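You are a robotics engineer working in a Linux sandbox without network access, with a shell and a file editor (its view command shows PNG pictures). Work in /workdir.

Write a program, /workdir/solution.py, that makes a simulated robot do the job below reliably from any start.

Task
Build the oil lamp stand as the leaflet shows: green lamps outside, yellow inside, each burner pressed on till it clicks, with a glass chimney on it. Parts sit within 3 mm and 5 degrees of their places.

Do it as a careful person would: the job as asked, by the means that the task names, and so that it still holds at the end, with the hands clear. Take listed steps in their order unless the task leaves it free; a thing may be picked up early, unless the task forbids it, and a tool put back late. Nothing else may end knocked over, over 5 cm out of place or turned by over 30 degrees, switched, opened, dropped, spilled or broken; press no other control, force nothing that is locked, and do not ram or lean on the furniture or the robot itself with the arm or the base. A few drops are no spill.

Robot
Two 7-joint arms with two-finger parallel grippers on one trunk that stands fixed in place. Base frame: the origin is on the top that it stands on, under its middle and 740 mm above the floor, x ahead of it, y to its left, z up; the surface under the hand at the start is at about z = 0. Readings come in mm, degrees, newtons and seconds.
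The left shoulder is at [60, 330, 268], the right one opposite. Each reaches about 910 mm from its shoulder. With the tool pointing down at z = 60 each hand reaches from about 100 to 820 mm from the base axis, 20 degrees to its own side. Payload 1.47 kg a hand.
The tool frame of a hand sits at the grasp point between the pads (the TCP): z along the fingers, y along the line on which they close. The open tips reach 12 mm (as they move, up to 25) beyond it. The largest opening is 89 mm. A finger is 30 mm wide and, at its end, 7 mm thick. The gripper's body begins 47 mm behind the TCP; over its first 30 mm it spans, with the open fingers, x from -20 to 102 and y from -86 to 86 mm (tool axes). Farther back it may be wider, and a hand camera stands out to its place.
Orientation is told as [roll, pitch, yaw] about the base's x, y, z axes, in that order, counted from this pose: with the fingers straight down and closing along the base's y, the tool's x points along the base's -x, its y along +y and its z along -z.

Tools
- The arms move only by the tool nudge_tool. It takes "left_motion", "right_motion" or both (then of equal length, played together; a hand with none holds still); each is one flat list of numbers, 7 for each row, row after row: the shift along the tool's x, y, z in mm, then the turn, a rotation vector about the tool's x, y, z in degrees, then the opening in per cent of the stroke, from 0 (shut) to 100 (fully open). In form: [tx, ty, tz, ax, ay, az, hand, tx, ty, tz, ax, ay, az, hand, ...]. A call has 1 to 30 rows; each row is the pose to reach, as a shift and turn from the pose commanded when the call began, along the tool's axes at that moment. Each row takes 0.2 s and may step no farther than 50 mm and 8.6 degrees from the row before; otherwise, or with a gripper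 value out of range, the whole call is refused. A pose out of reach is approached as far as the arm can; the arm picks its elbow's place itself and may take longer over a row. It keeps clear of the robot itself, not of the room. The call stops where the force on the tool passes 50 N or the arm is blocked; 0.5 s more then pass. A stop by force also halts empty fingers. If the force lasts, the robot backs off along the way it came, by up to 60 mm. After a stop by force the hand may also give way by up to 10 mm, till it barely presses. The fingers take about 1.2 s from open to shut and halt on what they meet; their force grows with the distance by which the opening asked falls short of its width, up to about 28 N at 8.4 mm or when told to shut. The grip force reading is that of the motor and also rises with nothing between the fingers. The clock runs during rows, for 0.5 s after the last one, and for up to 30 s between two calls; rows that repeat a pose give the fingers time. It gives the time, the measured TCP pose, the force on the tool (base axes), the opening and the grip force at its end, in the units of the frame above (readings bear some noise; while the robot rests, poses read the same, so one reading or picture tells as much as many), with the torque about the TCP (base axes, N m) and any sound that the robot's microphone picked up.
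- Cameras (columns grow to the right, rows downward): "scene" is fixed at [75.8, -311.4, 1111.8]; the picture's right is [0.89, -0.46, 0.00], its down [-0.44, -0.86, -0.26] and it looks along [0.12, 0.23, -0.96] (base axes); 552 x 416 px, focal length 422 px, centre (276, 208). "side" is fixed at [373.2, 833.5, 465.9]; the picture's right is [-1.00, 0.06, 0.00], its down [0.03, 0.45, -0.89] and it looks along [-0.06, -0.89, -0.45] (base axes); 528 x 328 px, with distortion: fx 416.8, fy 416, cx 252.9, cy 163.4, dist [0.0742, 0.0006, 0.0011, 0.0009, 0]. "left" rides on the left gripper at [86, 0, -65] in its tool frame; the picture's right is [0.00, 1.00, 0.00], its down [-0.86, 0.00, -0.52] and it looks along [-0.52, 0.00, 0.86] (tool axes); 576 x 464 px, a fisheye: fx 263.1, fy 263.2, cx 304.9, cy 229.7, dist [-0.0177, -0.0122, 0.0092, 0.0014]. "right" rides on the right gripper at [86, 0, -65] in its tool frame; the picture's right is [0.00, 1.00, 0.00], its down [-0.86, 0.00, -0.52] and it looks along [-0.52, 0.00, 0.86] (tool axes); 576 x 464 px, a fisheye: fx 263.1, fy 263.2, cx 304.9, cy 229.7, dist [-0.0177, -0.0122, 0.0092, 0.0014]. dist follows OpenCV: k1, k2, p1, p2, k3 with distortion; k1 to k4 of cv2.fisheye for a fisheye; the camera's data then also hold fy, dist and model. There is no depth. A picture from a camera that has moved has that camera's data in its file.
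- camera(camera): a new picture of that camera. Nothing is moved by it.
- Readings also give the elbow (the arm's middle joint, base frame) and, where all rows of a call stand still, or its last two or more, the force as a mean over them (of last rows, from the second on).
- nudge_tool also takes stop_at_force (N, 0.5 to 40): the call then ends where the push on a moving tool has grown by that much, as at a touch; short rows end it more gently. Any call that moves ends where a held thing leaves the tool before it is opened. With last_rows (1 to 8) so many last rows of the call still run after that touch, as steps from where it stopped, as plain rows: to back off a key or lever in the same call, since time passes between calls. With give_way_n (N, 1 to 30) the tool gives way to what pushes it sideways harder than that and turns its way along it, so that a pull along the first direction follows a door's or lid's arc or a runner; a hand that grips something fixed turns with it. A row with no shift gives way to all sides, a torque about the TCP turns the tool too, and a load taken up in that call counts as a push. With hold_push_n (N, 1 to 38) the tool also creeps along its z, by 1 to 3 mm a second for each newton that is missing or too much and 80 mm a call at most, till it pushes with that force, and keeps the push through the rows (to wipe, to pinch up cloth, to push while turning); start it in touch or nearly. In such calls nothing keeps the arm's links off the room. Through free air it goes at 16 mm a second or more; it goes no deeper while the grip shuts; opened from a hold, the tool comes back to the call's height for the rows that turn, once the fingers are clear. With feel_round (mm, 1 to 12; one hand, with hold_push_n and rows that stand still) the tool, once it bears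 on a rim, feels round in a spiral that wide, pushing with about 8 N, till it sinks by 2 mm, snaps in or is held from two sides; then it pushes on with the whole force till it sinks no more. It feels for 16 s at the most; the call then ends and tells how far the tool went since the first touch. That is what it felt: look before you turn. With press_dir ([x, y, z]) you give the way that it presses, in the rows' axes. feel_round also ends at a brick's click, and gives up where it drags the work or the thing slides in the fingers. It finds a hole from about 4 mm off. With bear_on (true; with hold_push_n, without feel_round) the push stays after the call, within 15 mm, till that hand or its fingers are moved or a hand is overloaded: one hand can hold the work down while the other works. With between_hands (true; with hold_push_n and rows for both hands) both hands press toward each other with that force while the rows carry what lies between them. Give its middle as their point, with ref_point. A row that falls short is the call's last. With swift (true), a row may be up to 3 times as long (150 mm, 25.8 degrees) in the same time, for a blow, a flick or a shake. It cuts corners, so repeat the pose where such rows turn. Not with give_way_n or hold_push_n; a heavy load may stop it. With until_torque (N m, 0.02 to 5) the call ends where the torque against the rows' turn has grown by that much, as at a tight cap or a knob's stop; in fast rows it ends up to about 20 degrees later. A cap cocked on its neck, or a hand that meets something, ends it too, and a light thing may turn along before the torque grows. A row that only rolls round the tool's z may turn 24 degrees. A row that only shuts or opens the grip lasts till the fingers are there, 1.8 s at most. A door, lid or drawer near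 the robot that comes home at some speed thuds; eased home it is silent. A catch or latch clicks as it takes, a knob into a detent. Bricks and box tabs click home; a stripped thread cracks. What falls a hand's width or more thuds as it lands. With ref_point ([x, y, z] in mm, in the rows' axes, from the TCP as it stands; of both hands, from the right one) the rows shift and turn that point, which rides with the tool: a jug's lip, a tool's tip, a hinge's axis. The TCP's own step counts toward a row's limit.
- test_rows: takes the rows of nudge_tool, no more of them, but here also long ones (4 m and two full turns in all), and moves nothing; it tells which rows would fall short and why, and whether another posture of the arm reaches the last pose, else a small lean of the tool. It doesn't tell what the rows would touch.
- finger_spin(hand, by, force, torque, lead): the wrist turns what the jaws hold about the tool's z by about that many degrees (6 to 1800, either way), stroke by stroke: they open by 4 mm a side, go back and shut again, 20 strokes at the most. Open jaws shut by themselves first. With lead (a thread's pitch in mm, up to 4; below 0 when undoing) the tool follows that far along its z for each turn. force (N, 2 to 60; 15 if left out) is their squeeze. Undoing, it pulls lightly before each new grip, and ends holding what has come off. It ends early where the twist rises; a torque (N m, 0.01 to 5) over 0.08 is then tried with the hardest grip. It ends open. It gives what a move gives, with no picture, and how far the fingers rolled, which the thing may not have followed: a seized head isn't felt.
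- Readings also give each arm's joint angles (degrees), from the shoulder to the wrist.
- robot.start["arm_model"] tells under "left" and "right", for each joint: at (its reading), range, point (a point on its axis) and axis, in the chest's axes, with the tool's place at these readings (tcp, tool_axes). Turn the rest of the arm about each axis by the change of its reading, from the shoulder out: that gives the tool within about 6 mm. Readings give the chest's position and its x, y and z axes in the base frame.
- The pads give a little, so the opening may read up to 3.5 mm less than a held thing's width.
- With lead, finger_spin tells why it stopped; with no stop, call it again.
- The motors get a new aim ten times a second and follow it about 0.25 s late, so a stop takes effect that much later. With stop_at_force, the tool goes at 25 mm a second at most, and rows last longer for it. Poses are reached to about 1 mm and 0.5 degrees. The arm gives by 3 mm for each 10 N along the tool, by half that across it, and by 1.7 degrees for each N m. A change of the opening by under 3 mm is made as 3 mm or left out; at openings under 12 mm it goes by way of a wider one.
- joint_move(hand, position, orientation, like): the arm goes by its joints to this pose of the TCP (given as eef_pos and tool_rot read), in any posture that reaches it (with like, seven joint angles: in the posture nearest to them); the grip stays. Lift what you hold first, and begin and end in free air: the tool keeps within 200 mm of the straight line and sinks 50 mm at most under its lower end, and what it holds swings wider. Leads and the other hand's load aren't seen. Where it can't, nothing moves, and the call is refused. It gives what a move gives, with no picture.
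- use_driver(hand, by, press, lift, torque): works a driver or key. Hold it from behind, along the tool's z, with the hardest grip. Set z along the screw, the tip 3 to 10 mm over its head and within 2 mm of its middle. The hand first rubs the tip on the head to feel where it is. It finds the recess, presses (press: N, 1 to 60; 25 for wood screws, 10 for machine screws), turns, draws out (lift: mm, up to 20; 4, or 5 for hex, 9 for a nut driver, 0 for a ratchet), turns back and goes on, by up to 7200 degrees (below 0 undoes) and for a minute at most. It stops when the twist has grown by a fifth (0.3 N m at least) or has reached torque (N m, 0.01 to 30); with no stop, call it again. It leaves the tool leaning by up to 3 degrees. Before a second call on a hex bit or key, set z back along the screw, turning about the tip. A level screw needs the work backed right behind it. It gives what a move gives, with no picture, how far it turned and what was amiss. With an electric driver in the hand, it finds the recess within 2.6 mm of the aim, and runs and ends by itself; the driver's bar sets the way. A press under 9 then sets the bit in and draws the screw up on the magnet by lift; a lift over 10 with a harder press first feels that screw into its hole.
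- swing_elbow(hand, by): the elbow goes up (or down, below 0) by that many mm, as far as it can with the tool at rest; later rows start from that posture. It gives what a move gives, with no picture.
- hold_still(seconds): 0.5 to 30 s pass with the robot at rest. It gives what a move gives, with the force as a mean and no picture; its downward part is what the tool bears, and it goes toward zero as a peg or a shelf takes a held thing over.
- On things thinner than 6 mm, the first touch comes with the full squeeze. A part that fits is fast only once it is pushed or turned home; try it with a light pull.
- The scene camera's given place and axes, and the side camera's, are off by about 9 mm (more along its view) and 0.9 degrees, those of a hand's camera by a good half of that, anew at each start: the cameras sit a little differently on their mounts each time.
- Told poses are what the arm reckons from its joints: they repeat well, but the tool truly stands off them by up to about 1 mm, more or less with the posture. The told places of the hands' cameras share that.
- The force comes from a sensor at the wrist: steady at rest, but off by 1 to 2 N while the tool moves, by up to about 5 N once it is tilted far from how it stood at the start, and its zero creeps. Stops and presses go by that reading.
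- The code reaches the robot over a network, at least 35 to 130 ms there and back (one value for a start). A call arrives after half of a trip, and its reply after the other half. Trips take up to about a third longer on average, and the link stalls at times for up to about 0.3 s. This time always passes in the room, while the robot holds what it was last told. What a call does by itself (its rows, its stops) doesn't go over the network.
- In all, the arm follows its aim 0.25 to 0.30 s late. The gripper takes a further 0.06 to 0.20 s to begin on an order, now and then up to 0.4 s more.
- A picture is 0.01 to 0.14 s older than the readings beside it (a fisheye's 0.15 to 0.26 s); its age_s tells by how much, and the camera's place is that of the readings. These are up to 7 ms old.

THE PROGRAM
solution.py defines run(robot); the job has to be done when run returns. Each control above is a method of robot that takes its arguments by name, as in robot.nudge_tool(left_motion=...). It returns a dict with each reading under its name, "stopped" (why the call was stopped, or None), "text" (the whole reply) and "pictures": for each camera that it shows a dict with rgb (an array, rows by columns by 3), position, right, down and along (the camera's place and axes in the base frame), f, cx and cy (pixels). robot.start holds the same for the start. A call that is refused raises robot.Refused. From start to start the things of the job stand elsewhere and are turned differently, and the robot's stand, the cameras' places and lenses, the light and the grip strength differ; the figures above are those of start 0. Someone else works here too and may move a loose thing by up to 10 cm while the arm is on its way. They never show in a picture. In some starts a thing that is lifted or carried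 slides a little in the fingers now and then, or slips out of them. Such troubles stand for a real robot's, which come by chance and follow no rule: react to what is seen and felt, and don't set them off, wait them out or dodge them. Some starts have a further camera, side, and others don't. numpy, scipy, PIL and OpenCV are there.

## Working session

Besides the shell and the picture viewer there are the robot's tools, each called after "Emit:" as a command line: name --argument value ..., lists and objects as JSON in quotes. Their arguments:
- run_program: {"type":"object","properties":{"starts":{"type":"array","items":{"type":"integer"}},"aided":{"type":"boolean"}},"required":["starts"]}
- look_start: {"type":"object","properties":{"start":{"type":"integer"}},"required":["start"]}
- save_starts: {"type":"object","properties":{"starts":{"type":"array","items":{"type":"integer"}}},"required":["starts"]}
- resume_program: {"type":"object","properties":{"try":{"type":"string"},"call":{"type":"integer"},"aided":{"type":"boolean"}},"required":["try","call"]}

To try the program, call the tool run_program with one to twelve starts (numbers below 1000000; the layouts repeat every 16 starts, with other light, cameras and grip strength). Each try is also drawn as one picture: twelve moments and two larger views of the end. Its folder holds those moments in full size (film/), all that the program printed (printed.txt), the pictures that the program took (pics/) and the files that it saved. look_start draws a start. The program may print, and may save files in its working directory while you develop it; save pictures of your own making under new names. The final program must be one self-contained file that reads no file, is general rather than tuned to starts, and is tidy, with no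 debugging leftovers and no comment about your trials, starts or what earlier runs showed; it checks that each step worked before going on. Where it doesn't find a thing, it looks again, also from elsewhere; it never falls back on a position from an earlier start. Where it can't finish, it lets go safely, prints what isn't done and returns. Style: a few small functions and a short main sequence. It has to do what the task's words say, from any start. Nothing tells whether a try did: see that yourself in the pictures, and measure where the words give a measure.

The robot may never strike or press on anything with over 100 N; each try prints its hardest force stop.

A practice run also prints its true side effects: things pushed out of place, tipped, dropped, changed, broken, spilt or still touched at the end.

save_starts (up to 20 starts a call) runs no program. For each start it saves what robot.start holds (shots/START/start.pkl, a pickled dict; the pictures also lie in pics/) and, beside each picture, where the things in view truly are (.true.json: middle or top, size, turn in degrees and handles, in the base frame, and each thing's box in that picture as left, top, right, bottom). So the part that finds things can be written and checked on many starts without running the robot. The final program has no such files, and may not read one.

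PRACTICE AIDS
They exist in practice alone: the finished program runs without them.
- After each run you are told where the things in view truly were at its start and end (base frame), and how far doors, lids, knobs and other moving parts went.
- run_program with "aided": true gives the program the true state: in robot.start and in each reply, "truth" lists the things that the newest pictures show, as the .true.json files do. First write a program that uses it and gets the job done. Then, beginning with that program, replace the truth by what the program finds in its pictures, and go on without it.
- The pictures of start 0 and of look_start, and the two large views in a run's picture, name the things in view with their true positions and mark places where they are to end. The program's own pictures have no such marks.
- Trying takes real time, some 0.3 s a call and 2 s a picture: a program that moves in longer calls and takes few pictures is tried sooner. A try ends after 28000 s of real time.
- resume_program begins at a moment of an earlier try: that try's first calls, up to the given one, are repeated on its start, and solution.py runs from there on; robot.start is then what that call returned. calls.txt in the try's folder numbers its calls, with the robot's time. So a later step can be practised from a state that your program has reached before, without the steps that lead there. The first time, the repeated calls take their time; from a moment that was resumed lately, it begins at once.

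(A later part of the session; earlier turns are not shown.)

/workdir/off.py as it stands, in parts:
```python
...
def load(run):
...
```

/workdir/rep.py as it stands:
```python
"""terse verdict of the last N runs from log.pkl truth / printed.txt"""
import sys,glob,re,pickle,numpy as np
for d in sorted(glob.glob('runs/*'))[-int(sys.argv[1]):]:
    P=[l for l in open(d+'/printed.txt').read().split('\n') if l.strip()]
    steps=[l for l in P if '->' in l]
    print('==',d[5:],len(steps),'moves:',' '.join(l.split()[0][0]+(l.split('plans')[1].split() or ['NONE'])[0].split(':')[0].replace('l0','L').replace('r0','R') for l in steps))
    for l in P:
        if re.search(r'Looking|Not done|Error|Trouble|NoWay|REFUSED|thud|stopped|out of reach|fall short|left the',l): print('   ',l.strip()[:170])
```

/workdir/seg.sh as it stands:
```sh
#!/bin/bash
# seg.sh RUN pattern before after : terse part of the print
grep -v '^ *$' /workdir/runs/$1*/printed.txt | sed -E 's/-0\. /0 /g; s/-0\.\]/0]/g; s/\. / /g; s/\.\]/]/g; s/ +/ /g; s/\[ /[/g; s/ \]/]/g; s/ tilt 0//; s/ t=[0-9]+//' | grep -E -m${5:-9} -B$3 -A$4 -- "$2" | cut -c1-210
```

Emit:
run_program --starts '[101,109,112,89,90,91]'

```text
start 101: the program ran to its end; ended at 2532 s after 1665 calls; force stops 0; side effects: none; picture: runs/062_start101/film.png
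truly, at the start (base frame, mm): stand foot middle [397.0, -57.0, 30.0], turned -92.0 degrees; bamboo post middle [109.0, 243.0, 44.0], turned -53.0 degrees; bamboo post middle [511.0, -159.0, 44.0], turned 75.0 degrees; bamboo rail middle [178.0, -15.0, 8.0], turned -101.0 degrees; lamp tank middle [419.0, -500.0, 29.0], turned 19.0 degrees; lamp chimney middle [253.0, -505.0, 28.0], turned 89.0 degrees; lamp tank middle [371.0, 480.0, 29.0], turned -100.0 degrees; lamp chimney middle [526.0, -41.0, 28.0], turned -143.0 degrees; lamp tank middle [175.0, -274.0, 29.0], turned -6.0 degrees; lamp chimney middle [191.0, 301.0, 28.0], turned 92.0 degrees; lamp tank middle [484.0, 429.0, 29.0], turned 65.0 degrees; lamp chimney middle [408.0, -375.0, 28.0], turned -152.0 degrees; wick burner middle [474.0, 279.0, 17.0], turned -33.0 degrees; wick burner middle [565.0, -434.0, 17.0], turned -159.0 degrees; wick burner middle [256.0, 386.0, 17.0], turned -156.0 degrees; wick burner middle [502.0, -247.0, 17.0], turned -165.0 degrees
truly, at the end (base frame, mm): stand foot middle [396.0, -57.0, 30.0], turned -92.0 degrees; bamboo post middle [403.0, 116.0, 72.0], turned -98.0 degrees; bamboo post middle [390.0, -228.0, 72.0], turned 75.0 degrees; bamboo rail middle [397.0, -56.0, 98.0], turned -92.0 degrees; lamp tank middle [393.0, -173.0, 121.0], turned 50.0 degrees; lamp chimney middle [393.0, -173.0, 181.0], turned 149.0 degrees; lamp tank middle [399.0, -17.0, 121.0], turned -160.0 degrees; lamp chimney middle [399.0, -17.0, 181.0], turned -144.0 degrees; lamp tank middle [396.0, -95.0, 121.0], turned -110.0 degrees; lamp chimney middle [401.0, 59.0, 181.0], turned 18.0 degrees; lamp tank middle [401.0, 60.0, 121.0], turned 34.0 degrees; lamp chimney middle [396.0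, -96.0, 181.0], turned -108.0 degrees; wick burner middle [399.0, -17.0, 160.0], turned -62.0 degrees; wick burner middle [393.0, -173.0, 160.0], turned -53.0 degrees; wick burner middle [401.0, 60.0, 160.0], turned 158.0 degrees; wick burner middle [396.0, -95.0, 160.0], turned -15.0 degrees

start 109: the program ran to its end; ended at 1242 s after 878 calls; force stops 0; side effects: none; picture: runs/062_start109/film.png
truly, at the start (base frame, mm): stand foot middle [503.0, 41.0, 30.0], turned 88.0 degrees; bamboo post middle [387.0, 168.0, 44.0], turned 68.0 degrees; bamboo post middle [389.0, -206.0, 44.0], turned -154.0 degrees; bamboo rail middle [278.0, 56.0, 8.0], turned 93.0 degrees; lamp tank middle [401.0, -3.0, 29.0], turned 105.0 degrees; lamp chimney middle [431.0, -272.0, 28.0], turned -98.0 degrees; lamp tank middle [472.0, 333.0, 29.0], turned -51.0 degrees; lamp chimney middle [603.0, 324.0, 28.0], turned -91.0 degrees; lamp tank middle [285.0, -262.0, 29.0], turned -141.0 degrees; lamp chimney middle [190.0, 444.0, 28.0], turned -179.0 degrees; lamp tank middle [300.0, 299.0, 29.0], turned -93.0 degrees; lamp chimney middle [58.0, -138.0, 28.0], turned -16.0 degrees; wick burner middle [319.0, 553.0, 17.0], turned 88.0 degrees; wick burner middle [186.0, -245.0, 17.0], turned 65.0 degrees; wick burner middle [178.0, 317.0, 17.0], turned 83.0 degrees; wick burner middle [393.0, -365.0, 17.0], turned 26.0 degrees
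truly, at the end (base frame, mm): stand foot middle [503.0, 41.0, 30.0], turned 88.0 degrees; bamboo post middle [511.0, 213.0, 72.0], turned 68.0 degrees; bamboo post middle [497.0, -131.0, 72.0], turned -169.0 degrees; bamboo rail middle [504.0, 41.0, 98.0], turned 88.0 degrees; lamp tank middle [499.0, -76.0, 121.0], turned 14.0 degrees; lamp chimney middle [499.0, -77.0, 181.0], turned -99.0 degrees; lamp tank middle [504.0, 80.0, 121.0], turned -35.0 degrees; lamp chimney middle [505.0, 80.0, 181.0], turned 59.0 degrees; lamp tank middle [503.0, 3.0, 121.0], turned -126.0 degrees; lamp chimney middle [508.0, 158.0, 181.0], turned 90.0 degrees; lamp tank middle [508.0, 159.0, 121.0], turned -108.0 degrees; lamp chimney middle [503.0, 3.0, 181.0], turned -75.0 degrees; wick burner middle [508.0, 159.0, 160.0], turned 27.0 degrees; wick burner middle [503.0, 3.0, 160.0], turned -156.0 degrees; wick burner middle [504.0, 80.0, 160.0], turned -30.0 degrees; wick burner middle [499.0, -76.0, 160.0], turned 142.0 degrees

start 112: the program ran to its end; ended at 1531 s after 1049 calls; force stops 0; side effects: none; picture: runs/062_start112/film.png
truly, at the start (base frame, mm): stand foot middle [448.0, -87.0, 30.0], turned -68.0 degrees; bamboo post middle [349.0, 397.0, 44.0], turned 100.0 degrees; bamboo post middle [279.0, -325.0, 44.0], turned -121.0 degrees; bamboo rail middle [277.0, 26.0, 8.0], turned -91.0 degrees; lamp tank middle [151.0, -477.0, 29.0], turned 70.0 degrees; lamp chimney middle [255.0, -426.0, 28.0], turned -115.0 degrees; lamp tank middle [145.0, 249.0, 29.0], turned -102.0 degrees; lamp chimney middle [507.0, 205.0, 28.0], turned 27.0 degrees; lamp tank middle [431.0, -421.0, 29.0], turned 63.0 degrees; lamp chimney middle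 [119.0, 109.0, 28.0], turned -103.0 degrees; lamp tank middle [201.0, 378.0, 29.0], turned -53.0 degrees; lamp chimney middle [155.0, -369.0, 28.0], turned 138.0 degrees; wick burner middle [412.0, 226.0, 17.0], turned -140.0 degrees; wick burner middle [246.0, -217.0, 17.0], turned 60.0 degrees; wick burner middle [314.0, 280.0, 17.0], turned 124.0 degrees; wick burner middle [298.0, -549.0, 17.0], turned 24.0 degrees
truly, at the end (base frame, mm): stand foot middle [448.0, -87.0, 30.0], turned -68.0 degrees; bamboo post middle [384.0, 73.0, 72.0], turned 54.0 degrees; bamboo post middle [513.0, -247.0, 72.0], turned 83.0 degrees; bamboo rail middle [448.0, -86.0, 98.0], turned -68.0 degrees; lamp tank middle [491.0, -195.0, 121.0], turned 104.0 degrees; lamp chimney middle [464.0, -122.0, 181.0], turned -39.0 degrees; lamp tank middle [434.0, -51.0, 121.0], turned -146.0 degrees; lamp chimney middle [405.0, 22.0, 181.0], turned 26.0 degrees; lamp tank middle [464.0, -122.0, 121.0], turned 109.0 degrees; lamp chimney middle [434.0, -50.0, 181.0], turned -15.0 degrees; lamp tank middle [404.0, 22.0, 121.0], turned -157.0 degrees; lamp chimney middle [492.0, -195.0, 181.0], turned 107.0 degrees; wick burner middle [434.0, -51.0, 160.0], turned -150.0 degrees; wick burner middle [464.0, -122.0, 160.0], turned 150.0 degrees; wick burner middle [404.0, 22.0, 160.0], turned 34.0 degrees; wick burner middle [491.0, -195.0, 160.0], turned -67.0 degrees

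start 89: the program ran to its end; ended at 1359 s after 953 calls; force stops 0; side effects: none; picture: runs/062_start89/film.png
truly, at the start (base frame, mm): stand foot middle [399.0, -63.0, 30.0], turned -92.0 degrees; bamboo post middle [532.0, -36.0, 44.0], turned 126.0 degrees; bamboo post middle [509.0, -456.0, 44.0], turned -96.0 degrees; bamboo rail middle [293.0, -68.0, 8.0], turned -88.0 degrees; lamp tank middle [439.0, -359.0, 29.0], turned -25.0 degrees; lamp chimney middle [539.0, -229.0, 28.0], turned -15.0 degrees; lamp tank middle [397.0, 361.0, 29.0], turned -61.0 degrees; lamp chimney middle [496.0, 280.0, 28.0], turned -39.0 degrees; lamp tank middle [186.0, -342.0, 29.0], turned -80.0 degrees; lamp chimney middle [239.0, 204.0, 28.0], turned -79.0 degrees; lamp tank middle [207.0, 27.0, 29.0], turned -118.0 degrees; lamp chimney middle [287.0, -331.0, 28.0], turned 18.0 degrees; wick burner middle [342.0, 450.0, 17.0], turned 16.0 degrees; wick burner middle [84.0, -172.0, 17.0], turned 78.0 degrees; wick burner middle [355.0, 221.0, 17.0], turned 64.0 degrees; wick burner middle [225.0, -566.0, 17.0], turned -77.0 degrees
truly, at the end (base frame, mm): stand foot middle [399.0, -63.0, 30.0], turned -92.0 degrees; bamboo post middle [405.0, 109.0, 72.0], turned 126.0 degrees; bamboo post middle [393.0, -235.0, 72.0], turned -66.0 degrees; bamboo rail middle [399.0, -63.0, 98.0], turned -92.0 degrees; lamp tank middle [396.0, -180.0, 121.0], turned 6.0 degrees; lamp chimney middle [399.0, -102.0, 181.0], turned 31.0 degrees; lamp tank middle [401.0, -24.0, 121.0], turned -81.0 degrees; lamp chimney middle [403.0, 55.0, 181.0], turned -69.0 degrees; lamp tank middle [399.0, -102.0, 121.0], turned -126.0 degrees; lamp chimney middle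 [401.0, -24.0, 181.0], turned -79.0 degrees; lamp tank middle [403.0, 54.0, 121.0], turned -74.0 degrees; lamp chimney middle [395.0, -181.0, 181.0], turned 33.0 degrees; wick burner middle [403.0, 54.0, 160.0], turned -30.0 degrees; wick burner middle [399.0, -102.0, 160.0], turned 168.0 degrees; wick burner middle [401.0, -24.0, 160.0], turned 62.0 degrees; wick burner middle [396.0, -180.0, 160.0], turned 88.0 degrees

start 90: the program ran to its end; ended at 1535 s after 1030 calls; force stops 0; side effects: none; picture: runs/062_start90/film.png
truly, at the start (base frame, mm): stand foot middle [416.0, 165.0, 30.0], turned -99.0 degrees; bamboo post middle [368.0, 450.0, 44.0], turned 29.0 degrees; bamboo post middle [537.0, 101.0, 44.0], turned 179.0 degrees; bamboo rail middle [266.0, 78.0, 8.0], turned -89.0 degrees; lamp tank middle [178.0, -93.0, 29.0], turned 150.0 degrees; lamp chimney middle [234.0, -234.0, 28.0], turned -74.0 degrees; lamp tank middle [194.0, 295.0, 29.0], turned -85.0 degrees; lamp chimney middle [575.0, 396.0, 28.0], turned -111.0 degrees; lamp tank middle [354.0, -265.0, 29.0], turned -142.0 degrees; lamp chimney middle [478.0, 472.0, 28.0], turned 33.0 degrees; lamp tank middle [193.0, 113.0, 29.0], turned 179.0 degrees; lamp chimney middle [300.0, -385.0, 28.0], turned -169.0 degrees; wick burner middle [202.0, 556.0, 17.0], turned -83.0 degrees; wick burner middle [511.0, -103.0, 17.0], turned -159.0 degrees; wick burner middle [205.0, 411.0, 17.0], turned 101.0 degrees; wick burner middle [370.0, -358.0, 17.0], turned 17.0 degrees
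truly, at the end (base frame, mm): stand foot middle [416.0, 165.0, 30.0], turned -99.0 degrees; bamboo post middle [444.0, 335.0, 72.0], turned -2.0 degrees; bamboo post middle [389.0, -5.0, 72.0], turned -135.0 degrees; bamboo rail middle [416.0, 166.0, 98.0], turned -99.0 degrees; lamp tank middle [398.0, 51.0, 121.0], turned 120.0 degrees; lamp chimney middle [410.0, 129.0, 181.0], turned -90.0 degrees; lamp tank middle [423.0, 205.0, 121.0], turned -160.0 degrees; lamp chimney middle [423.0, 204.0, 181.0], turned -111.0 degrees; lamp tank middle [410.0, 129.0, 121.0], turned -52.0 degrees; lamp chimney middle [435.0, 281.0, 181.0], turned 1.0 degrees; lamp tank middle [436.0, 281.0, 121.0], turned -156.0 degrees; lamp chimney middle [398.0, 51.0, 181.0], turned -123.0 degrees; wick burner middle [436.0, 281.0, 160.0], turned -174.0 degrees; wick burner middle [410.0, 129.0, 160.0], turned -2.0 degrees; wick burner middle [423.0, 205.0, 160.0], turned 14.0 degrees; wick burner middle [398.0, 51.0, 160.0], turned 151.0 degrees

start 91: the program ran to its end; ended at 1139 s after 832 calls; force stops 0; side effects: none; picture: runs/062_start91/film.png
truly, at the start (base frame, mm): stand foot middle [394.0, 216.0, 30.0], turned 90.0 degrees; bamboo post middle [346.0, 629.0, 44.0], turned 7.0 degrees; bamboo post middle [538.0, 85.0, 44.0], turned -111.0 degrees; bamboo rail middle [270.0, 170.0, 8.0], turned -90.0 degrees; lamp tank middle [116.0, -122.0, 29.0], turned 154.0 degrees; lamp chimney middle [280.0, -253.0, 28.0], turned -63.0 degrees; lamp tank middle [251.0, 422.0, 29.0], turned 164.0 degrees; lamp chimney middle [367.0, 705.0, 28.0], turned -88.0 degrees; lamp tank middle [508.0, 232.0, 29.0], turned -81.0 degrees; lamp chimney middle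 [486.0, 563.0, 28.0], turned 105.0 degrees; lamp tank middle [172.0, 418.0, 29.0], turned 113.0 degrees; lamp chimney middle [148.0, 190.0, 28.0], turned 54.0 degrees; wick burner middle [396.0, 487.0, 17.0], turned 23.0 degrees; wick burner middle [142.0, 81.0, 17.0], turned -14.0 degrees; wick burner middle [136.0, 565.0, 17.0], turned 45.0 degrees; wick burner middle [349.0, -94.0, 17.0], turned 2.0 degrees
truly, at the end (base frame, mm): stand foot middle [394.0, 216.0, 30.0], turned 90.0 degrees; bamboo post middle [395.0, 388.0, 72.0], turned 37.0 degrees; bamboo post middle [393.0, 44.0, 72.0], turned -52.0 degrees; bamboo rail middle [394.0, 216.0, 98.0], turned -90.0 degrees; lamp tank middle [394.0, 99.0, 121.0], turned 78.0 degrees; lamp chimney middle [393.0, 98.0, 181.0], turned -46.0 degrees; lamp tank middle [394.0, 256.0, 121.0], turned 131.0 degrees; lamp chimney middle [394.0, 332.0, 181.0], turned -147.0 degrees; lamp tank middle [394.0, 177.0, 121.0], turned -142.0 degrees; lamp chimney middle [394.0, 255.0, 181.0], turned 59.0 degrees; lamp tank middle [394.0, 333.0, 121.0], turned 9.0 degrees; lamp chimney middle [394.0, 176.0, 181.0], turned 54.0 degrees; wick burner middle [394.0, 256.0, 160.0], turned -164.0 degrees; wick burner middle [394.0, 177.0, 160.0], turned 1.0 degrees; wick burner middle [394.0, 333.0, 160.0], turned -45.0 degrees; wick burner middle [394.0, 99.0, 160.0], turned 75.0 degrees
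```

```bash
cd /workdir; python3 rep.py 6 | cut -c1-230
```

```text
== 062_start101 26 moves: pl-28 pR rR tL tL tr-15 tR tL bL tL tL bL lL tL bL lL tL bR lL tL bR lL cl-15 cR cR cR
    Looking again: the burner is not in the left hand.
    Looking again: no tank is at hand for a burner.
    Looking again: no tank is at hand for a burner.
    Looking again: no tank is at hand for a burner.
    Looking again: no tank is at hand for a burner.
    Looking again: no tank is at hand for a burner.
    Looking again: no tank is at hand for a burner.
    Looking again: no tank is at hand for a burner.
    Looking again: no tank is at hand for a burner.
    Looking again: no tank is at hand for a burner.
    Looking again: no tank is at hand for a burner.
== 062_start109 23 moves: pL pR rL tL tL tR tR tL bL lL tL bl-15 lL tL br-15 lL tL bR lL cl-15 cL cR cR
    [367] nudge_tool ['stopped in row 4 (left hand): the held thing left the tool; the commanded pose is now the measured one']
    [458] nudge_tool ['stopped in row 3 (left hand): the held thing left the tool; the commanded pose is now the measured one']
    [555] nudge_tool ['stopped in row 4 (right hand): the held thing left the tool; the commanded pose is now the measured one']
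    [657] nudge_tool ['stopped in row 4 (right hand): the held thing left the tool; the commanded pose is now the measured one']
== 062_start112 26 moves: pL pR pl-28/62/0/0 pl15 rR rR tl-15 tl-15 tR tr15 tR bL lR tL bL lL tL bR lL tR bR lR cL cL cR cr-28
    [154] nudge_tool ['stopped in row 7 (right hand): the held thing left the tool; the commanded pose is now the measured one']
    Looking again: the right hand was held up on its way.
    [301] nudge_tool ['stopped in row 5 (right hand): the held thing left the tool; the commanded pose is now the measured one']
    Looking again: the right hand was held up on its way.
== 062_start89 24 moves: pL pR rR tL tL tL tr-15 tR tL bL lL tL bL lL tL br-15 lL tL bR lL cL cL cR cR
    Looking again: the left hand doesn't get down to a part.
    [464] nudge_tool ['stopped in row 3 (left hand): the held thing left the tool; the commanded pose is now the measured one']
== 062_start90 26 moves: pL pL rl-15 tL tL tl-15 tR tR tL bL lL tL bl-15 lL tL bR lL lr-28/62/0/0 lL tL bR lL cL cL cR cR
    Looking again: the left hand doesn't get down to a part.
    [631] nudge_tool ['stopped in row 7 (left hand): the held thing left the tool; the commanded pose is now the measured one']
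    Looking again: the left hand was held up on its way.
== 062_start91 23 moves: pL pL rL tl-15 tL tL tR tL bL lL tL bL lL tL bL lL tL bR lL cL cL cl-15 cR
    [445] nudge_tool ['stopped in row 4 (left hand): the held thing left the tool; the commanded pose is now the measured one']
    [621] nudge_tool ['stopped in row 4 (left hand): the held thing left the tool; the commanded pose is now the measured one']
```

```bash
cd /workdir && ./seg.sh 062_start101 "not in the left hand" 9 44 | cut -c1-250
```

```text
 centre [-0.2 -0.4]
 see tank [1.3 0.6 0] 0.73 [296]
tank [401 61] -> [240 0 0] [296] plans l0
 see tank [0.1 0.3 0] 0.76 [306]
 grip 47.3 [-0.2 0.5 -0.2] [310]
 down [240.9 -0.4 43.9] [-0.2 0.6 0.3] [317]
burner [256 384] -> [241 0 52] [319] plans l0
 see burner [0.3 2.7 0] 0.79 [327]
 grip 0.0 [-0.3 0.2 -0.3] [331]
Looking again: the burner is not in the left hand.
 kept 5 leaflet [0 0 0 0 0 0] 0.76 foot [396.2 -64.8] 87.8 0.24 
+ta 0.43 +ta 0.50 +ta 0.59 -la 0.12 -ta 0.13 
tag 240 -1 0.74, bu 284 463 0.61, bu 502 -248 0.52, ch 408 -375 0.36, [415]
tank [240 -1] -> [401 53 92] [415] plans l0
 see tank [0.9 0.8 0] 0.75 [423]
 grip 47.3 [-0.4 0.1 0.2] [427]
 slid 0.0 0.66 [433]
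 see rail [-8.1 0 0] 0.97 [433]
 touch [-0.8 -0.7 -0.3 0.2 0.1 0.2] [-0.4 0.1 -0.2] [436]
 centre [-0.3 -8.1]
 see tank [0.3 -0.6 0] 0.76 [440]
tank [402 61] -> [240 0 0] [440] plans l0
 see tank [-0.1 -0.3 0] 0.77 [446]
 grip 47.3 [-0.3 -0.1 -0.1] [450]
 down [240.5 0.1 43.8] [-0.7 -0.1 0.1] [457]
burner [284 463] -> [240 0 52] [459] plans l0
 see burner [-0.1 1.2 0] 0.79 [467]
 grip 42.9 [-0.3 0 -0.4] [471]
 slid -0.5 0.67 [478]
 see tank [0.3 -0.2 0] 0.75 [478]
 touch [-0.3 0 0 -0.2 -0.2 0.2] [-0.4 -0.1 -0.2] [481]
 [487] nudge_tool ['heard: snap']
 press [-0.2 0.1 -1.5] [-2 -0.4 19.9] 42.9 True [487]
 see lamp [-1 0.4 0] 0.68 [492]
lamp [240 0] -> [401 61 92] [492] plans l0
 see lamp [0.2 -0.3 0] 0.69 [498]
 grip 47.3 [-0.2 0 -0.4] [502]
 slid 0.0 0.53 [508]
 see rail [0.4 0.2 -0.1] 0.88 [508]
 touch [0.5 0 0 0.1 0 0] [-0.4 0.3 -1] [511]
 centre [-0.6 -7.6]
 see lamp [-0.4 -0.1 0] 0.69 [515]
tank [398 -25] -> [240 0 0] [515] plans l0
 see tank [7.4 1.6 0] 0.77 [521]
 grip 47.3 [-0.5 0.3 -0.1] [525]
 down [240.9 -1 43.4] [-0.5 0.5 0.3] [532]
burner [473 278] -> [241 -1 52] [534] plans l0
 see burner [0.8 0.6 0] 0.72 [541]
 grip 42.3 [-0.5 0.3 -0.5] [545]
 slid -0.5 0.65 [552]
 see tank [-0.4 0 0] 0.82 [552]
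 touch [-0.5 -0.1 -0.7 0 0.1 -0.2] [-0.4 0.2 -0.6] [555]
 [562] nudge_tool ['heard: snap']
 press [0.2 0.2 -2.4] [-0.7 2.3 24.5] 42.3 True [562]
```

```bash
cd /workdir && for s in 89 90; do ./seg.sh 062_start$s "get down" 2 4 | cut -c1-200; done; python3 - <<'E'
import pickle,glob
for d in ('062_start89','062_start90'):
    L=pickle.load(open(f'runs/{d}/log.pkl','rb'))
    for i,(k,kw,r) in enumerate(L):
        if kw.get('stop_at_force')==8 and r.get('stopped'): print(d,i,r['left_eef_pos'],r['left_tool_rot'],r['left_force'],r['left_width'],r['stopped'][:70])
E
```

```text
tank [399 364] -> [399 -24 92] [221] plans l0
 see tank [-1.7 -3 0] 0.84 [227]
Looking again: the left hand doesn't get down to a part.
 kept 9 leaflet [0 -1 0 0 0 0] 0.73 foot [399.5 -63.7] 88.1 0.25 
+ta 0.71 -la 0.13 -la 0.12 -la 0.12 -ta 0.16 -ta 0.14 -ta 0.17 
tay 347 337 0.75, bu 342 450 0.63, [314]
tank [347 337] -> [399 -24 92] [314] plans l0
tank [193 113] -> [436 281 92] [188] plans l0
 see tank [0.6 -0.3 0] 0.72 [194]
Looking again: the left hand doesn't get down to a part.
 kept 10 leaflet [0 0 0 0 0 0] 0.76 foot [416.3 164.8] 80.6 0.29 
+ra 0.91 -la 0.09 -la 0.10 -la 0.09 -la 0.10 -ta 0.09 -ta 0.13 -ta 0.12 -ta 0.15 
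tag 231 50 0.74, bu 202 556 0.61, [283]
tank [231 50] -> [436 281 92] [283] plans l0
062_start89 230 [397.2, 362.5, 69.4] [0.1, 0.2, 119.9] [0.5, -0.1, 1.5] 68.2 stopped in row 7 (left hand): the force on the tool changed by as much
062_start90 197 [195.1, 111.8, 62.9] [-0.2, 0.0, 45.3] [-0.6, 0.1, 0.3] 68.8 stopped in row 7 (left hand): the force on the tool changed by as much
```

```bash
cd /workdir && wc -l src/*.py && cat mk.sh seg.sh pr.sh && cat src/a_head.py src/b_parts.py src/c_view.py
```

```text
   92 src/a_head.py
  155 src/b_parts.py
  146 src/c_view.py
  140 src/d_hand.py
  116 src/e_room.py
  258 src/f_survey.py
  386 src/g_build.py
 1293 total
#!/bin/bash
# mk.sh dbg | final
cd /workdir
if [ "$1" = final ]; then cat src/*.py | grep -v '#dbg' > solution.py; else cat src/*.py dbg_log.py > solution.py; fi
python3 -m py_compile solution.py && wc -l solution.py
#!/bin/bash
# seg.sh RUN pattern before after : terse part of the print
grep -v '^ *$' /workdir/runs/$1*/printed.txt | sed -E 's/-0\. /0 /g; s/-0\.\]/0]/g; s/\. / /g; s/\.\]/]/g; s/ +/ /g; s/\[ /[/g; s/ \]/]/g; s/ tilt 0//; s/ t=[0-9]+//' | grep -E -m${5:-9} -B$3 -A$4 -- "$2" | cut -c1-210
#!/bin/bash
# pr.sh N : terse print of the last N runs
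cd /workdir
for d in $(ls -d runs/* | tail -${1:-1}); do echo "== $d"; grep -v '^ *$' $d/printed.txt | sed -E 's/-0\. /0 /g; s/-0\.\]/0]/g; s/\. / /g; s/\.\]/]/g; s/ +/ /g; s/\[ /[/g; s/ \]/]/g; s/ tilt 0//; s/ t=[0-9]+//' | cut -c1-${2:-330}; done
"""Builds the oil lamp stand: two posts, the rail, four tanks, four burners, four chimneys.

Lengths are mm, angles degrees, forces newtons; a pose is a 4 x 4 matrix in the base frame.
"""
import itertools
import re
from collections import namedtuple
from contextlib import suppress

import cv2
import numpy as np
from scipy import ndimage
from scipy.spatial.transform import Rotation


class Trouble(Exception):
    """A step did not go as planned."""


class NoWay(Trouble):
    """The arm can't get to a place in the way that was planned."""


# ---------------------------------------------------------------- geometry

def pose(x=0, y=0, z=0, roll=0, pitch=0, yaw=0):
    m = np.eye(4)
    m[:3, :3] = Rotation.from_euler("xyz", [roll, pitch, yaw], degrees=True).as_matrix()
    m[:3, 3] = x, y, z
    return m


DOWN = pose(pitch=180)
inv = np.linalg.inv


def moved(m, points):
    return np.asarray(points, float) @ m[:3, :3].T + m[:3, 3]


def raised(m, by):
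    return pose(z=by) @ m


def heading(m):
    return np.degrees(np.arctan2(-m[0, 1], m[1, 1]))


def wrap(angle, period=360):
    return (angle + period / 2) % period - period / 2


def apart(a, b):
    """Horizontal distance between two poses."""
    return np.hypot(*(a[:2, 3] - b[:2, 3]))


def difference(a, b):
    """Shift and turn from pose a to pose b, along the axes of a."""
    d = inv(a) @ b
    return np.r_[d[:3, 3], Rotation.from_matrix(d[:3, :3]).as_rotvec(degrees=True)]


def displaced(m, change):
    """The opposite of difference()."""
    d = np.eye(4)
    d[:3, :3] = Rotation.from_rotvec(change[3:], degrees=True).as_matrix()
    d[:3, 3] = change[:3]
    return m @ d


def block(xs, ys, zs, step=12):
    """Points that fill a box."""
    axes = [np.linspace(a, b, int(abs(b - a) / step) + 2) for a, b in (xs, ys, zs)]
    return np.array(list(itertools.product(*axes)))


def table_grid(z, step):
    x, y = np.meshgrid(np.arange(-200, 1000, step), np.arange(-900, 900, step), indexing="ij")
    return np.stack([x, y, np.full(x.shape, z)], -1).astype(float)


def unit(vectors):
    return vectors / (np.linalg.norm(vectors, axis=-1, keepdims=True) + 1e-9)


def sample(image, uv, how=cv2.INTER_LINEAR):
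    """The image's values at a two-dimensional array of (column, row) places."""
    uv = np.clip(uv, -9, 9999).astype(np.float32)
    return cv2.remap(image, uv[..., 0], uv[..., 1], how)


# ---------------------------------------------------------------- the parts

PEGS, HOLES = (-172, 172), (-117, -39, 39, 117)
FOOT_TOP = 28


def ring(x, z, radius, count=None):
    """Points on a level circle, each with its tangent."""
    a = np.linspace(0, 2 * np.pi, count or int(10 + 1.3 * radius), endpoint=False)
    c, s, zero = np.cos(a), np.sin(a), 0 * a
    return np.c_[x + radius * c, radius * s, z + zero, -s, c, zero]


def segment(a, b, step):
    """Points on a straight edge, each with its tangent."""
    way = np.subtract(b, a)
    count = int(np.linalg.norm(way) / step) + 1
    return np.c_[a + np.outer(np.arange(count) + 0.5, way) / count, np.tile(way / np.linalg.norm(way), (count, 1))]


def turned(profile, rings=None):
    """The outline of a turned shape, given by (radius, height) corners, as a function of the eye's place.
    rings: the circles that show on it, if they are other than those of its corners."""
    creases = [ring(0, z, radius) for radius, z in rings or profile]
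    section = np.zeros((1000, 400), np.uint8)
    corners = np.array([(-2, profile[0][1]), *profile, (-2, profile[-1][1])]) + (0, 5)
    section = cv2.erode(cv2.fillPoly(section, [np.int32(10 * corners)], 1), np.ones((7, 7)))

    def outline(eye):
        edges = list(creases)
        for (r1, z1), (r2, z2) in zip(profile, profile[1:]):
            grazing = (r1 + (r2 - r1) / max(z2 - z1, 1) * (eye[2] - z1)) / np.hypot(*eye[:2])
            if z2 - z1 > 2 and abs(grazing) < 1:
                for a in np.arctan2(eye[1], eye[0]) + np.arccos(grazing) * np.array([1, -1]):
                    c, s = np.cos(a), np.sin(a)
                    edges.append(segment((r1 * c, r1 * s, z1), (r2 * c, r2 * s, z2), 3))
        edges = np.concatenate(edges)
        rays = edges[:, None, :3] + unit(eye - edges[:, None, :3]) * np.arange(1, 70, 1.5)[:, None]
        inside = sample(section, 10 * np.stack([np.hypot(rays[..., 0], rays[..., 1]), rays[..., 2] + 5], -1))
        return edges[~inside.any(1)]
    return outline


def board(half_x, half_y, top, eye):
    """The top edges of a board, and the bottom edges that face the eye."""
    corners = np.array([(1, 1), (-1, 1), (-1, -1), (1, -1), (1, 1)]) * (half_x, half_y)
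    return [segment((*a, z), (*b, z), 12) for a, b in zip(corners, corners[1:]) for z in (top, 0)
            if z or (eye[:2] - a) @ (a + b) > 0]


def rail_outline(eye):
    holes = [ring(x, 16, 18.75) for x in HOLES] + [ring(x, 16, 7.4) for x in PEGS]
    return np.concatenate(board(195, 28, 16, eye) + holes)


def foot_outline(eye):
    pegs = [PEG.outline(eye - (x, 0, FOOT_TOP)) + (x, 0, FOOT_TOP, 0, 0, 0) for x in PEGS]
    return np.concatenate(board(205, 50, FOOT_TOP - 3, eye) + pegs)


def leaflet_outline(_):
    """An A3 sheet that leans back by 30 degrees."""
    corners = np.array([(0, 210, 0), (0, -210, 0), (148.5, -210, 257), (148.5, 210, 257), (0, 210, 0)])
    return np.concatenate([segment(a, b, 12) for a, b in zip(corners, corners[1:])])


PEG_SHAPE = [(9.5, 0), (9.5, 26), (7.5, 31)]
POST_SHAPE = [(17, 0), (17, 62), (7, 62), (7, 82), (4.3, 87)]
TANK_SHAPE = [(18, 0), (18, 14), (24, 14), (24, 46), (20, 50), (11.3, 50), (11.3, 56.5), (10, 58)]
BURNER_SHAPE = [(11.5, 0), (16, 0), (16, 8), (21.6, 8), (21.6, 19), (18.3, 19), (18.3, 11), (4, 11), (4, 26), (2.8, 26), (2.8, 33)]
CHIMNEY_SHAPE = [(16, 0), (16, 10), (20.3, 22), (20.3, 31), (15.5, 47), (15.5, 56)]
CHIMNEY_RINGS = [(16, 0), (20.3, 27), (15.3, 56), (13.1, 56)]
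CHIMNEY_BORE = [(14, 0), (14, 12), (17, 22), (17, 32), (12.5, 47), (12.5, 56)]
LAMP_SHAPE = TANK_SHAPE[:5] + [(16, 50)] + [(radius, z + 51.4) for radius, z in BURNER_SHAPE[2:]]

# faintest: the least likeness() that counts as seeing it; rim: radius and height of its most telling circle;
# tips: how high the finger tips stay above its underside; depth: how far it sinks onto its seat;
# tilt, upright: for a part that has fallen over, by how much, and its kind when it stands.
Kind = namedtuple("Kind", "name outline length width height faintest rim tips depth tilt upright",
                  defaults=[None, 0, 0, 0, None])
LEAFLET = Kind("leaflet", leaflet_outline, 420, 0, 257, 0.4)
FOOT = Kind("foot", foot_outline, 410, 100, FOOT_TOP, 0.3)
PEG = Kind("peg", turned(PEG_SHAPE), 0, 19, 31, 0.35)
RAIL = Kind("rail", rail_outline, 390, 56, 16, 0.45, None, 2.5, 25)
POST = Kind("post", turned(POST_SHAPE, POST_SHAPE + [(17.4, 40)]), 0, 34, 87, 0.4, (17, 62), 28, 31)
TANK = Kind("tank", turned(TANK_SHAPE), 0, 48, 58, 0.45, (23, 47), 21, 14)
BURNER = Kind("burner", turned(BURNER_SHAPE), 0, 43, 33, 0.4, (20, 19), 5, 7)
LAMP = Kind("lamp", turned(LAMP_SHAPE), 0, 48, 84.4, 0.42, (20, 70.4), 21, 14)  # a tank with its burner on
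CHIMNEY = Kind("chimney", turned(CHIMNEY_SHAPE, CHIMNEY_RINGS), 0, 40.5, 56, 0.26, (14, 56), 12.5, 8)


def fallen(kind, tilt, faintest, shown=None):
    """The kind tipped over toward -x, with its origin on the table under the place where it is gripped.
    shown: its outline, if that is another one when it lies."""
    frame = pose(pitch=-tilt) @ pose(z=-kind.tips - 10)
    xs, _, heights = moved(frame, Thing(kind, frame).blocks()[0]).T
    frame = raised(frame, -heights.min())

    def outline(eye):
        edges = (shown or kind.outline)(moved(inv(frame), eye))
        return np.c_[moved(frame, edges[:, :3]), edges[:, 3:] @ frame[:3, :3].T]
    return kind._replace(outline=outline, length=2 * abs(xs).max(), height=np.ptp(heights), rim=(0, -heights.min()),
                         tips=max(-heights.min() - 16, 2), faintest=faintest, tilt=tilt, upright=kind)


# How far a part may be off where it is expected, along and about its own axes.
ON_TABLE, ON_STAND = (10, 10, 0, 0, 0, 10), (4, 4, 0, 0, 0, 1)

# An upright box with rounded corners, from the table up to its top.
Solid = namedtuple("Solid", "pose half_x half_y radius top")


class Thing:
    """A part; its pose is that of the middle of its underside, its score the likeness() at which it was found."""

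    def __init__(self, kind, place, colour=None, supports=()):
        self.kind, self.pose, self.colour, self.supports = kind, place, colour, supports
        self.score = np.inf

    def solid(self):
        kind, flat = self.kind, pose(*self.pose[:2, 3], yaw=heading(self.pose))
        size = (kind.length / 2, kind.width / 2, 0) if kind.length else (0, 0, kind.width / 2)
        return Solid(flat, *size, self.pose[2, 3] + kind.height)

    def blocks(self):
        """Point clouds whose hulls cover the part, in its own frame."""
        kind = self.kind
        if kind.length:
            ends = np.linspace(-kind.length / 2, kind.length / 2, 9)
            return [block(xs, (-kind.width / 2, kind.width / 2), (0, kind.height), 60) for xs in zip(ends, ends[1:])]
        return [np.concatenate([kind.outline(np.array([x, 0, 200.0]))[::2, :3] for x in (-200, 200)])]


class Slot:
    """A place for a part: on one support, across two, or with none on the bare table."""

    def __init__(self, kind, supports, offset, colour=None):
        self.kind, self.supports, self.offset, self.colour = kind, supports, offset, colour

    def pose(self):
        if not self.supports:
            return self.offset
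        seats = [support.pose @ self.offset for support in self.supports]
        if len(seats) == 1:
            return pose(*seats[0][:3, 3])
        a, b = (seat[:3, 3] for seat in seats)
        return pose(*(a + b) / 2, yaw=np.degrees(np.arctan2(b[1] - a[1], b[0] - a[0])))


UPRIGHT = [POST, TANK, BURNER, LAMP, CHIMNEY]
FALLEN = [fallen(POST, 90, 0.32), fallen(TANK, 90, 0.24), fallen(TANK, 144, 0.34),
          fallen(BURNER, 50, 0.34), fallen(BURNER, 144, 0.34), fallen(LAMP, 90, 0.24),
          fallen(CHIMNEY, 90, 0.32, turned(CHIMNEY_BORE, [CHIMNEY_BORE[0], CHIMNEY_BORE[-1]]))]


# ---------------------------------------------------------------- pictures

def edge_field(rgb, floor):
    """The edge direction at each pixel as a doubled-angle vector; short where the edge is under the floor."""
    gx, gy = (cv2.Sobel(rgb, -1, dx, 1 - dx, scale=1 / 8) for dx in (1, 0))
    energy = (gx * gx + gy * gy).sum(2)
    return np.dstack([(gx * gx - gy * gy).sum(2), (2 * gx * gy).sum(2)]) / (energy + floor)[..., None]


def doubled(directions):
    x, y = np.moveaxis(directions, -1, 0)
    return np.stack([x * x - y * y, 2 * x * y], -1)


class View:
    """A picture with its camera; a hand's camera rides on that hand's calibrated mount."""

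    def __init__(self, picture, hand=None):
        self.picture, self.hand = picture, hand
        self.rgb = picture["rgb"].astype(np.float32)
        self.told = np.eye(4)
        self.told[:3] = np.array([picture[k] for k in ("right", "down", "along", "position")]).T
        self.usable = np.zeros(self.rgb.shape[:2], np.float32)
        self.usable[3:-3, 3:-3] = 1
        if hand:
            self.tool = self.told @ inv(CAMERA)
            self.tool[:3, 3] = hand.pose[:3, 3]
            self.told = self.tool @ CAMERA
            rows, columns = np.indices(self.usable.shape)
            self.usable *= np.hypot(columns - picture["cx"], rows - picture["cy"]) < 1.05 * picture["f"]
            self.hide(self.tool, hand_blocks(hand.width), 4 if hand.mount.any() else 20)
        self.smooth = cv2.GaussianBlur(self.rgb, None, 0.7)
        slope = sum(cv2.Sobel(self.smooth, -1, dx, 1 - dx, scale=1 / 8) ** 2 for dx in (1, 0)).sum(2)
        self.noise = np.percentile(slope[self.usable > 0], 30) + 0.05
        self.edges = edge_field(self.smooth, 8 * self.noise)

    def hide(self, place, blocks, margin=4):
        """Leaves out the part of the picture that these point clouds cover."""
        covered = np.zeros(self.usable.shape, np.uint8)
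        for points in blocks:
            cv2.fillConvexPoly(covered, cv2.convexHull(self.project(moved(place, points)).astype(np.int32)), 1)
        self.usable = self.usable * (cv2.dilate(covered, np.ones((2 * margin + 1,) * 2)) == 0)

    def camera(self):
        return displaced(self.told, self.hand.mount) if self.hand else self.told

    def pixels(self, points):
        """Where points, given in the camera's frame, lie in the picture."""
        p = self.picture
        x, y, z = np.moveaxis(points, -1, 0)
        if p.get("model") == "fisheye":
            off = np.hypot(x, y) + 1e-9
            angle = np.arctan2(off, z)
            scale = angle * np.polyval([*p["dist"][::-1], 1], np.minimum(angle, 1.3) ** 2) / off
        else:
            scale = 1 / np.maximum(z, 1)
        return np.stack([p["cx"] + p["f"] * scale * x, p["cy"] + p.get("fy", p["f"]) * scale * y], -1)

    def project(self, points):
        return self.pixels(moved(inv(self.camera()), points))

    def spot(self, points):
        """Where a two-dimensional array of points lies in the picture, and which of them are in plain sight."""
        uv, eye = self.project(points), self.told[:2, 3]
        seen, rays = sample(self.usable, uv) > 0.99, points[..., :2] - eye
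        for column in self.hand.shoulder[:2] * [(1, 1), (1, -1)] - eye if self.hand else ():
            nearest = np.clip(rays @ column / (rays ** 2 + 1e-9).sum(-1), 0, 1)[..., None] * rays
            seen &= np.linalg.norm(nearest - column, axis=-1) > 48
        return uv, seen


class Sighting:
    """A thing's outline laid over a view, and slid by up to so many pixels to where it fits best."""

    def __init__(self, thing, view, slide=0):
        self.thing, self.view = thing, view
        edges = thing.kind.outline(moved(inv(thing.pose), view.camera()[:3, 3]))
        (uv,), (seen,) = view.spot(moved(thing.pose, edges[None, :, :3]))
        along = unit(view.project(moved(thing.pose, edges[:, :3] + 0.1 * edges[:, 3:])) - uv)
        self.points, self.uv, self.normals = edges[seen, :3], uv[seen], along[seen, ::-1] * (1, -1)
        self.share, self.score = seen.mean(), 0
        if seen.any():
            shifts = np.array(list(itertools.product(range(-slide, slide + 1), repeat=2)))
            scores = (sample(view.edges, self.uv + shifts[:, None]) * doubled(self.normals)).sum(2).mean(1)
            self.uv, self.score = self.uv + shifts[scores.argmax()], scores.max()

    def snap(self, reach):
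        """Moves each point across the outline onto the edge that the picture shows there."""
        steps = np.arange(-reach - 1, reach + 1.1, 0.5)
        across = self.uv[:, None] + steps[:, None] * self.normals[:, None]
        along = self.normals[:, None, ::-1] * (1, -1)
        colours = sum(sample(self.view.rgb, across + k * along, cv2.INTER_CUBIC) for k in (-1.5, -0.5, 0.5, 1.5)) / 4
        slope = np.linalg.norm(colours[:, 2:] - colours[:, :-2], axis=2)
        a, b, c = slope[:, :-2], slope[:, 1:-1], slope[:, 2:]
        merit = b * (b >= np.maximum(a, c)) / (1 + (steps[2:-2] / reach) ** 2)
        best = np.arange(len(b)), merit.argmax(1)
        between = 0.25 * (a - c)[best] / np.minimum((a - 2 * b + c)[best], -1e-6)
        self.uv = self.uv + (steps[2:-2][best[1]] + between)[:, None] * self.normals
        self.weights = merit[best] ** 2 / (merit[best] ** 2 + 30 * self.view.noise)

    def misses(self, change):
        """The outline's distances from its edges, once the thing and the camera are displaced."""
        to_camera = inv(displaced(self.view.camera(), change[6:])) @ displaced(self.thing.pose, change[:6])
        return ((self.view.pixels(moved(to_camera, self.points)) - self.uv) * self.normals).sum(1)


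def fit(things, views, spread, slide, hands=()):
    """Moves the things, and the camera mounts of these hands, till outlines and pictures agree.
    spread: how far the things may be expected to be off, along and about their own axes."""
    unknowns = [*things, *hands]
    stiffness = 1 / np.maximum([*spread] * len(things) + [5, 5, 5, 0.6, 0.6, 0.6] * len(hands), 1e-3) ** 2
    total = np.concatenate([np.zeros(6 * len(things))] + [hand.mount for hand in hands])
    for reach in (3, 2.5, 2, 1.5, 1.5):
        terms = []
        for thing, view in itertools.product(things, views):
            sighting = Sighting(thing, view, slide if reach == 3 else 0)
            if sighting.share > 0.2 and sighting.score > 0.1:
                sighting.snap(reach)
                misses = sighting.misses(np.zeros(12))
                slopes = np.zeros((len(misses), len(total)))
                for offset, owner in ((0, thing), (6, view.hand)):
                    for k in range(6 * (owner in unknowns)):
                        nudged = sighting.misses(0.01 * np.eye(12)[offset + k])
                        slopes[:, 6 * unknowns.index(owner) + k] = (nudged - misses) / 0.01
                terms.append((misses, slopes, sighting.weights))
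        if not terms:
            return
        misses, slopes, weights = map(np.concatenate, zip(*terms))
        step = np.zeros(len(total))
        for tolerance in np.geomspace(10, reach / 4, 8):
            weighted = slopes.T * weights / (1 + ((misses + slopes @ step) / tolerance) ** 2)
            step = -np.linalg.solve(weighted @ slopes + np.diag(stiffness), weighted @ misses + stiffness * total)
        total += step
        for thing, change in zip(things, step.reshape(-1, 6)):
            thing.pose = displaced(thing.pose, change)
        for hand, mount in zip(hands, total.reshape(-1, 6)[len(things):]):
            hand.mount = mount.copy()


def likeness(thing, views, slide=0):
    """How well the thing's outline agrees with the pictures, from 0 to 1; near views count most."""
    sightings = [Sighting(thing, view, slide) for view in views]
    weights = [(s.share > (0.2 if thing.kind.length else 0.4)) * s.share / np.sum((s.view.told - thing.pose)[:3, 3] ** 2) for s in sightings]
    return np.dot(weights, [s.score for s in sightings]) / (sum(weights) + 1e-12)
```

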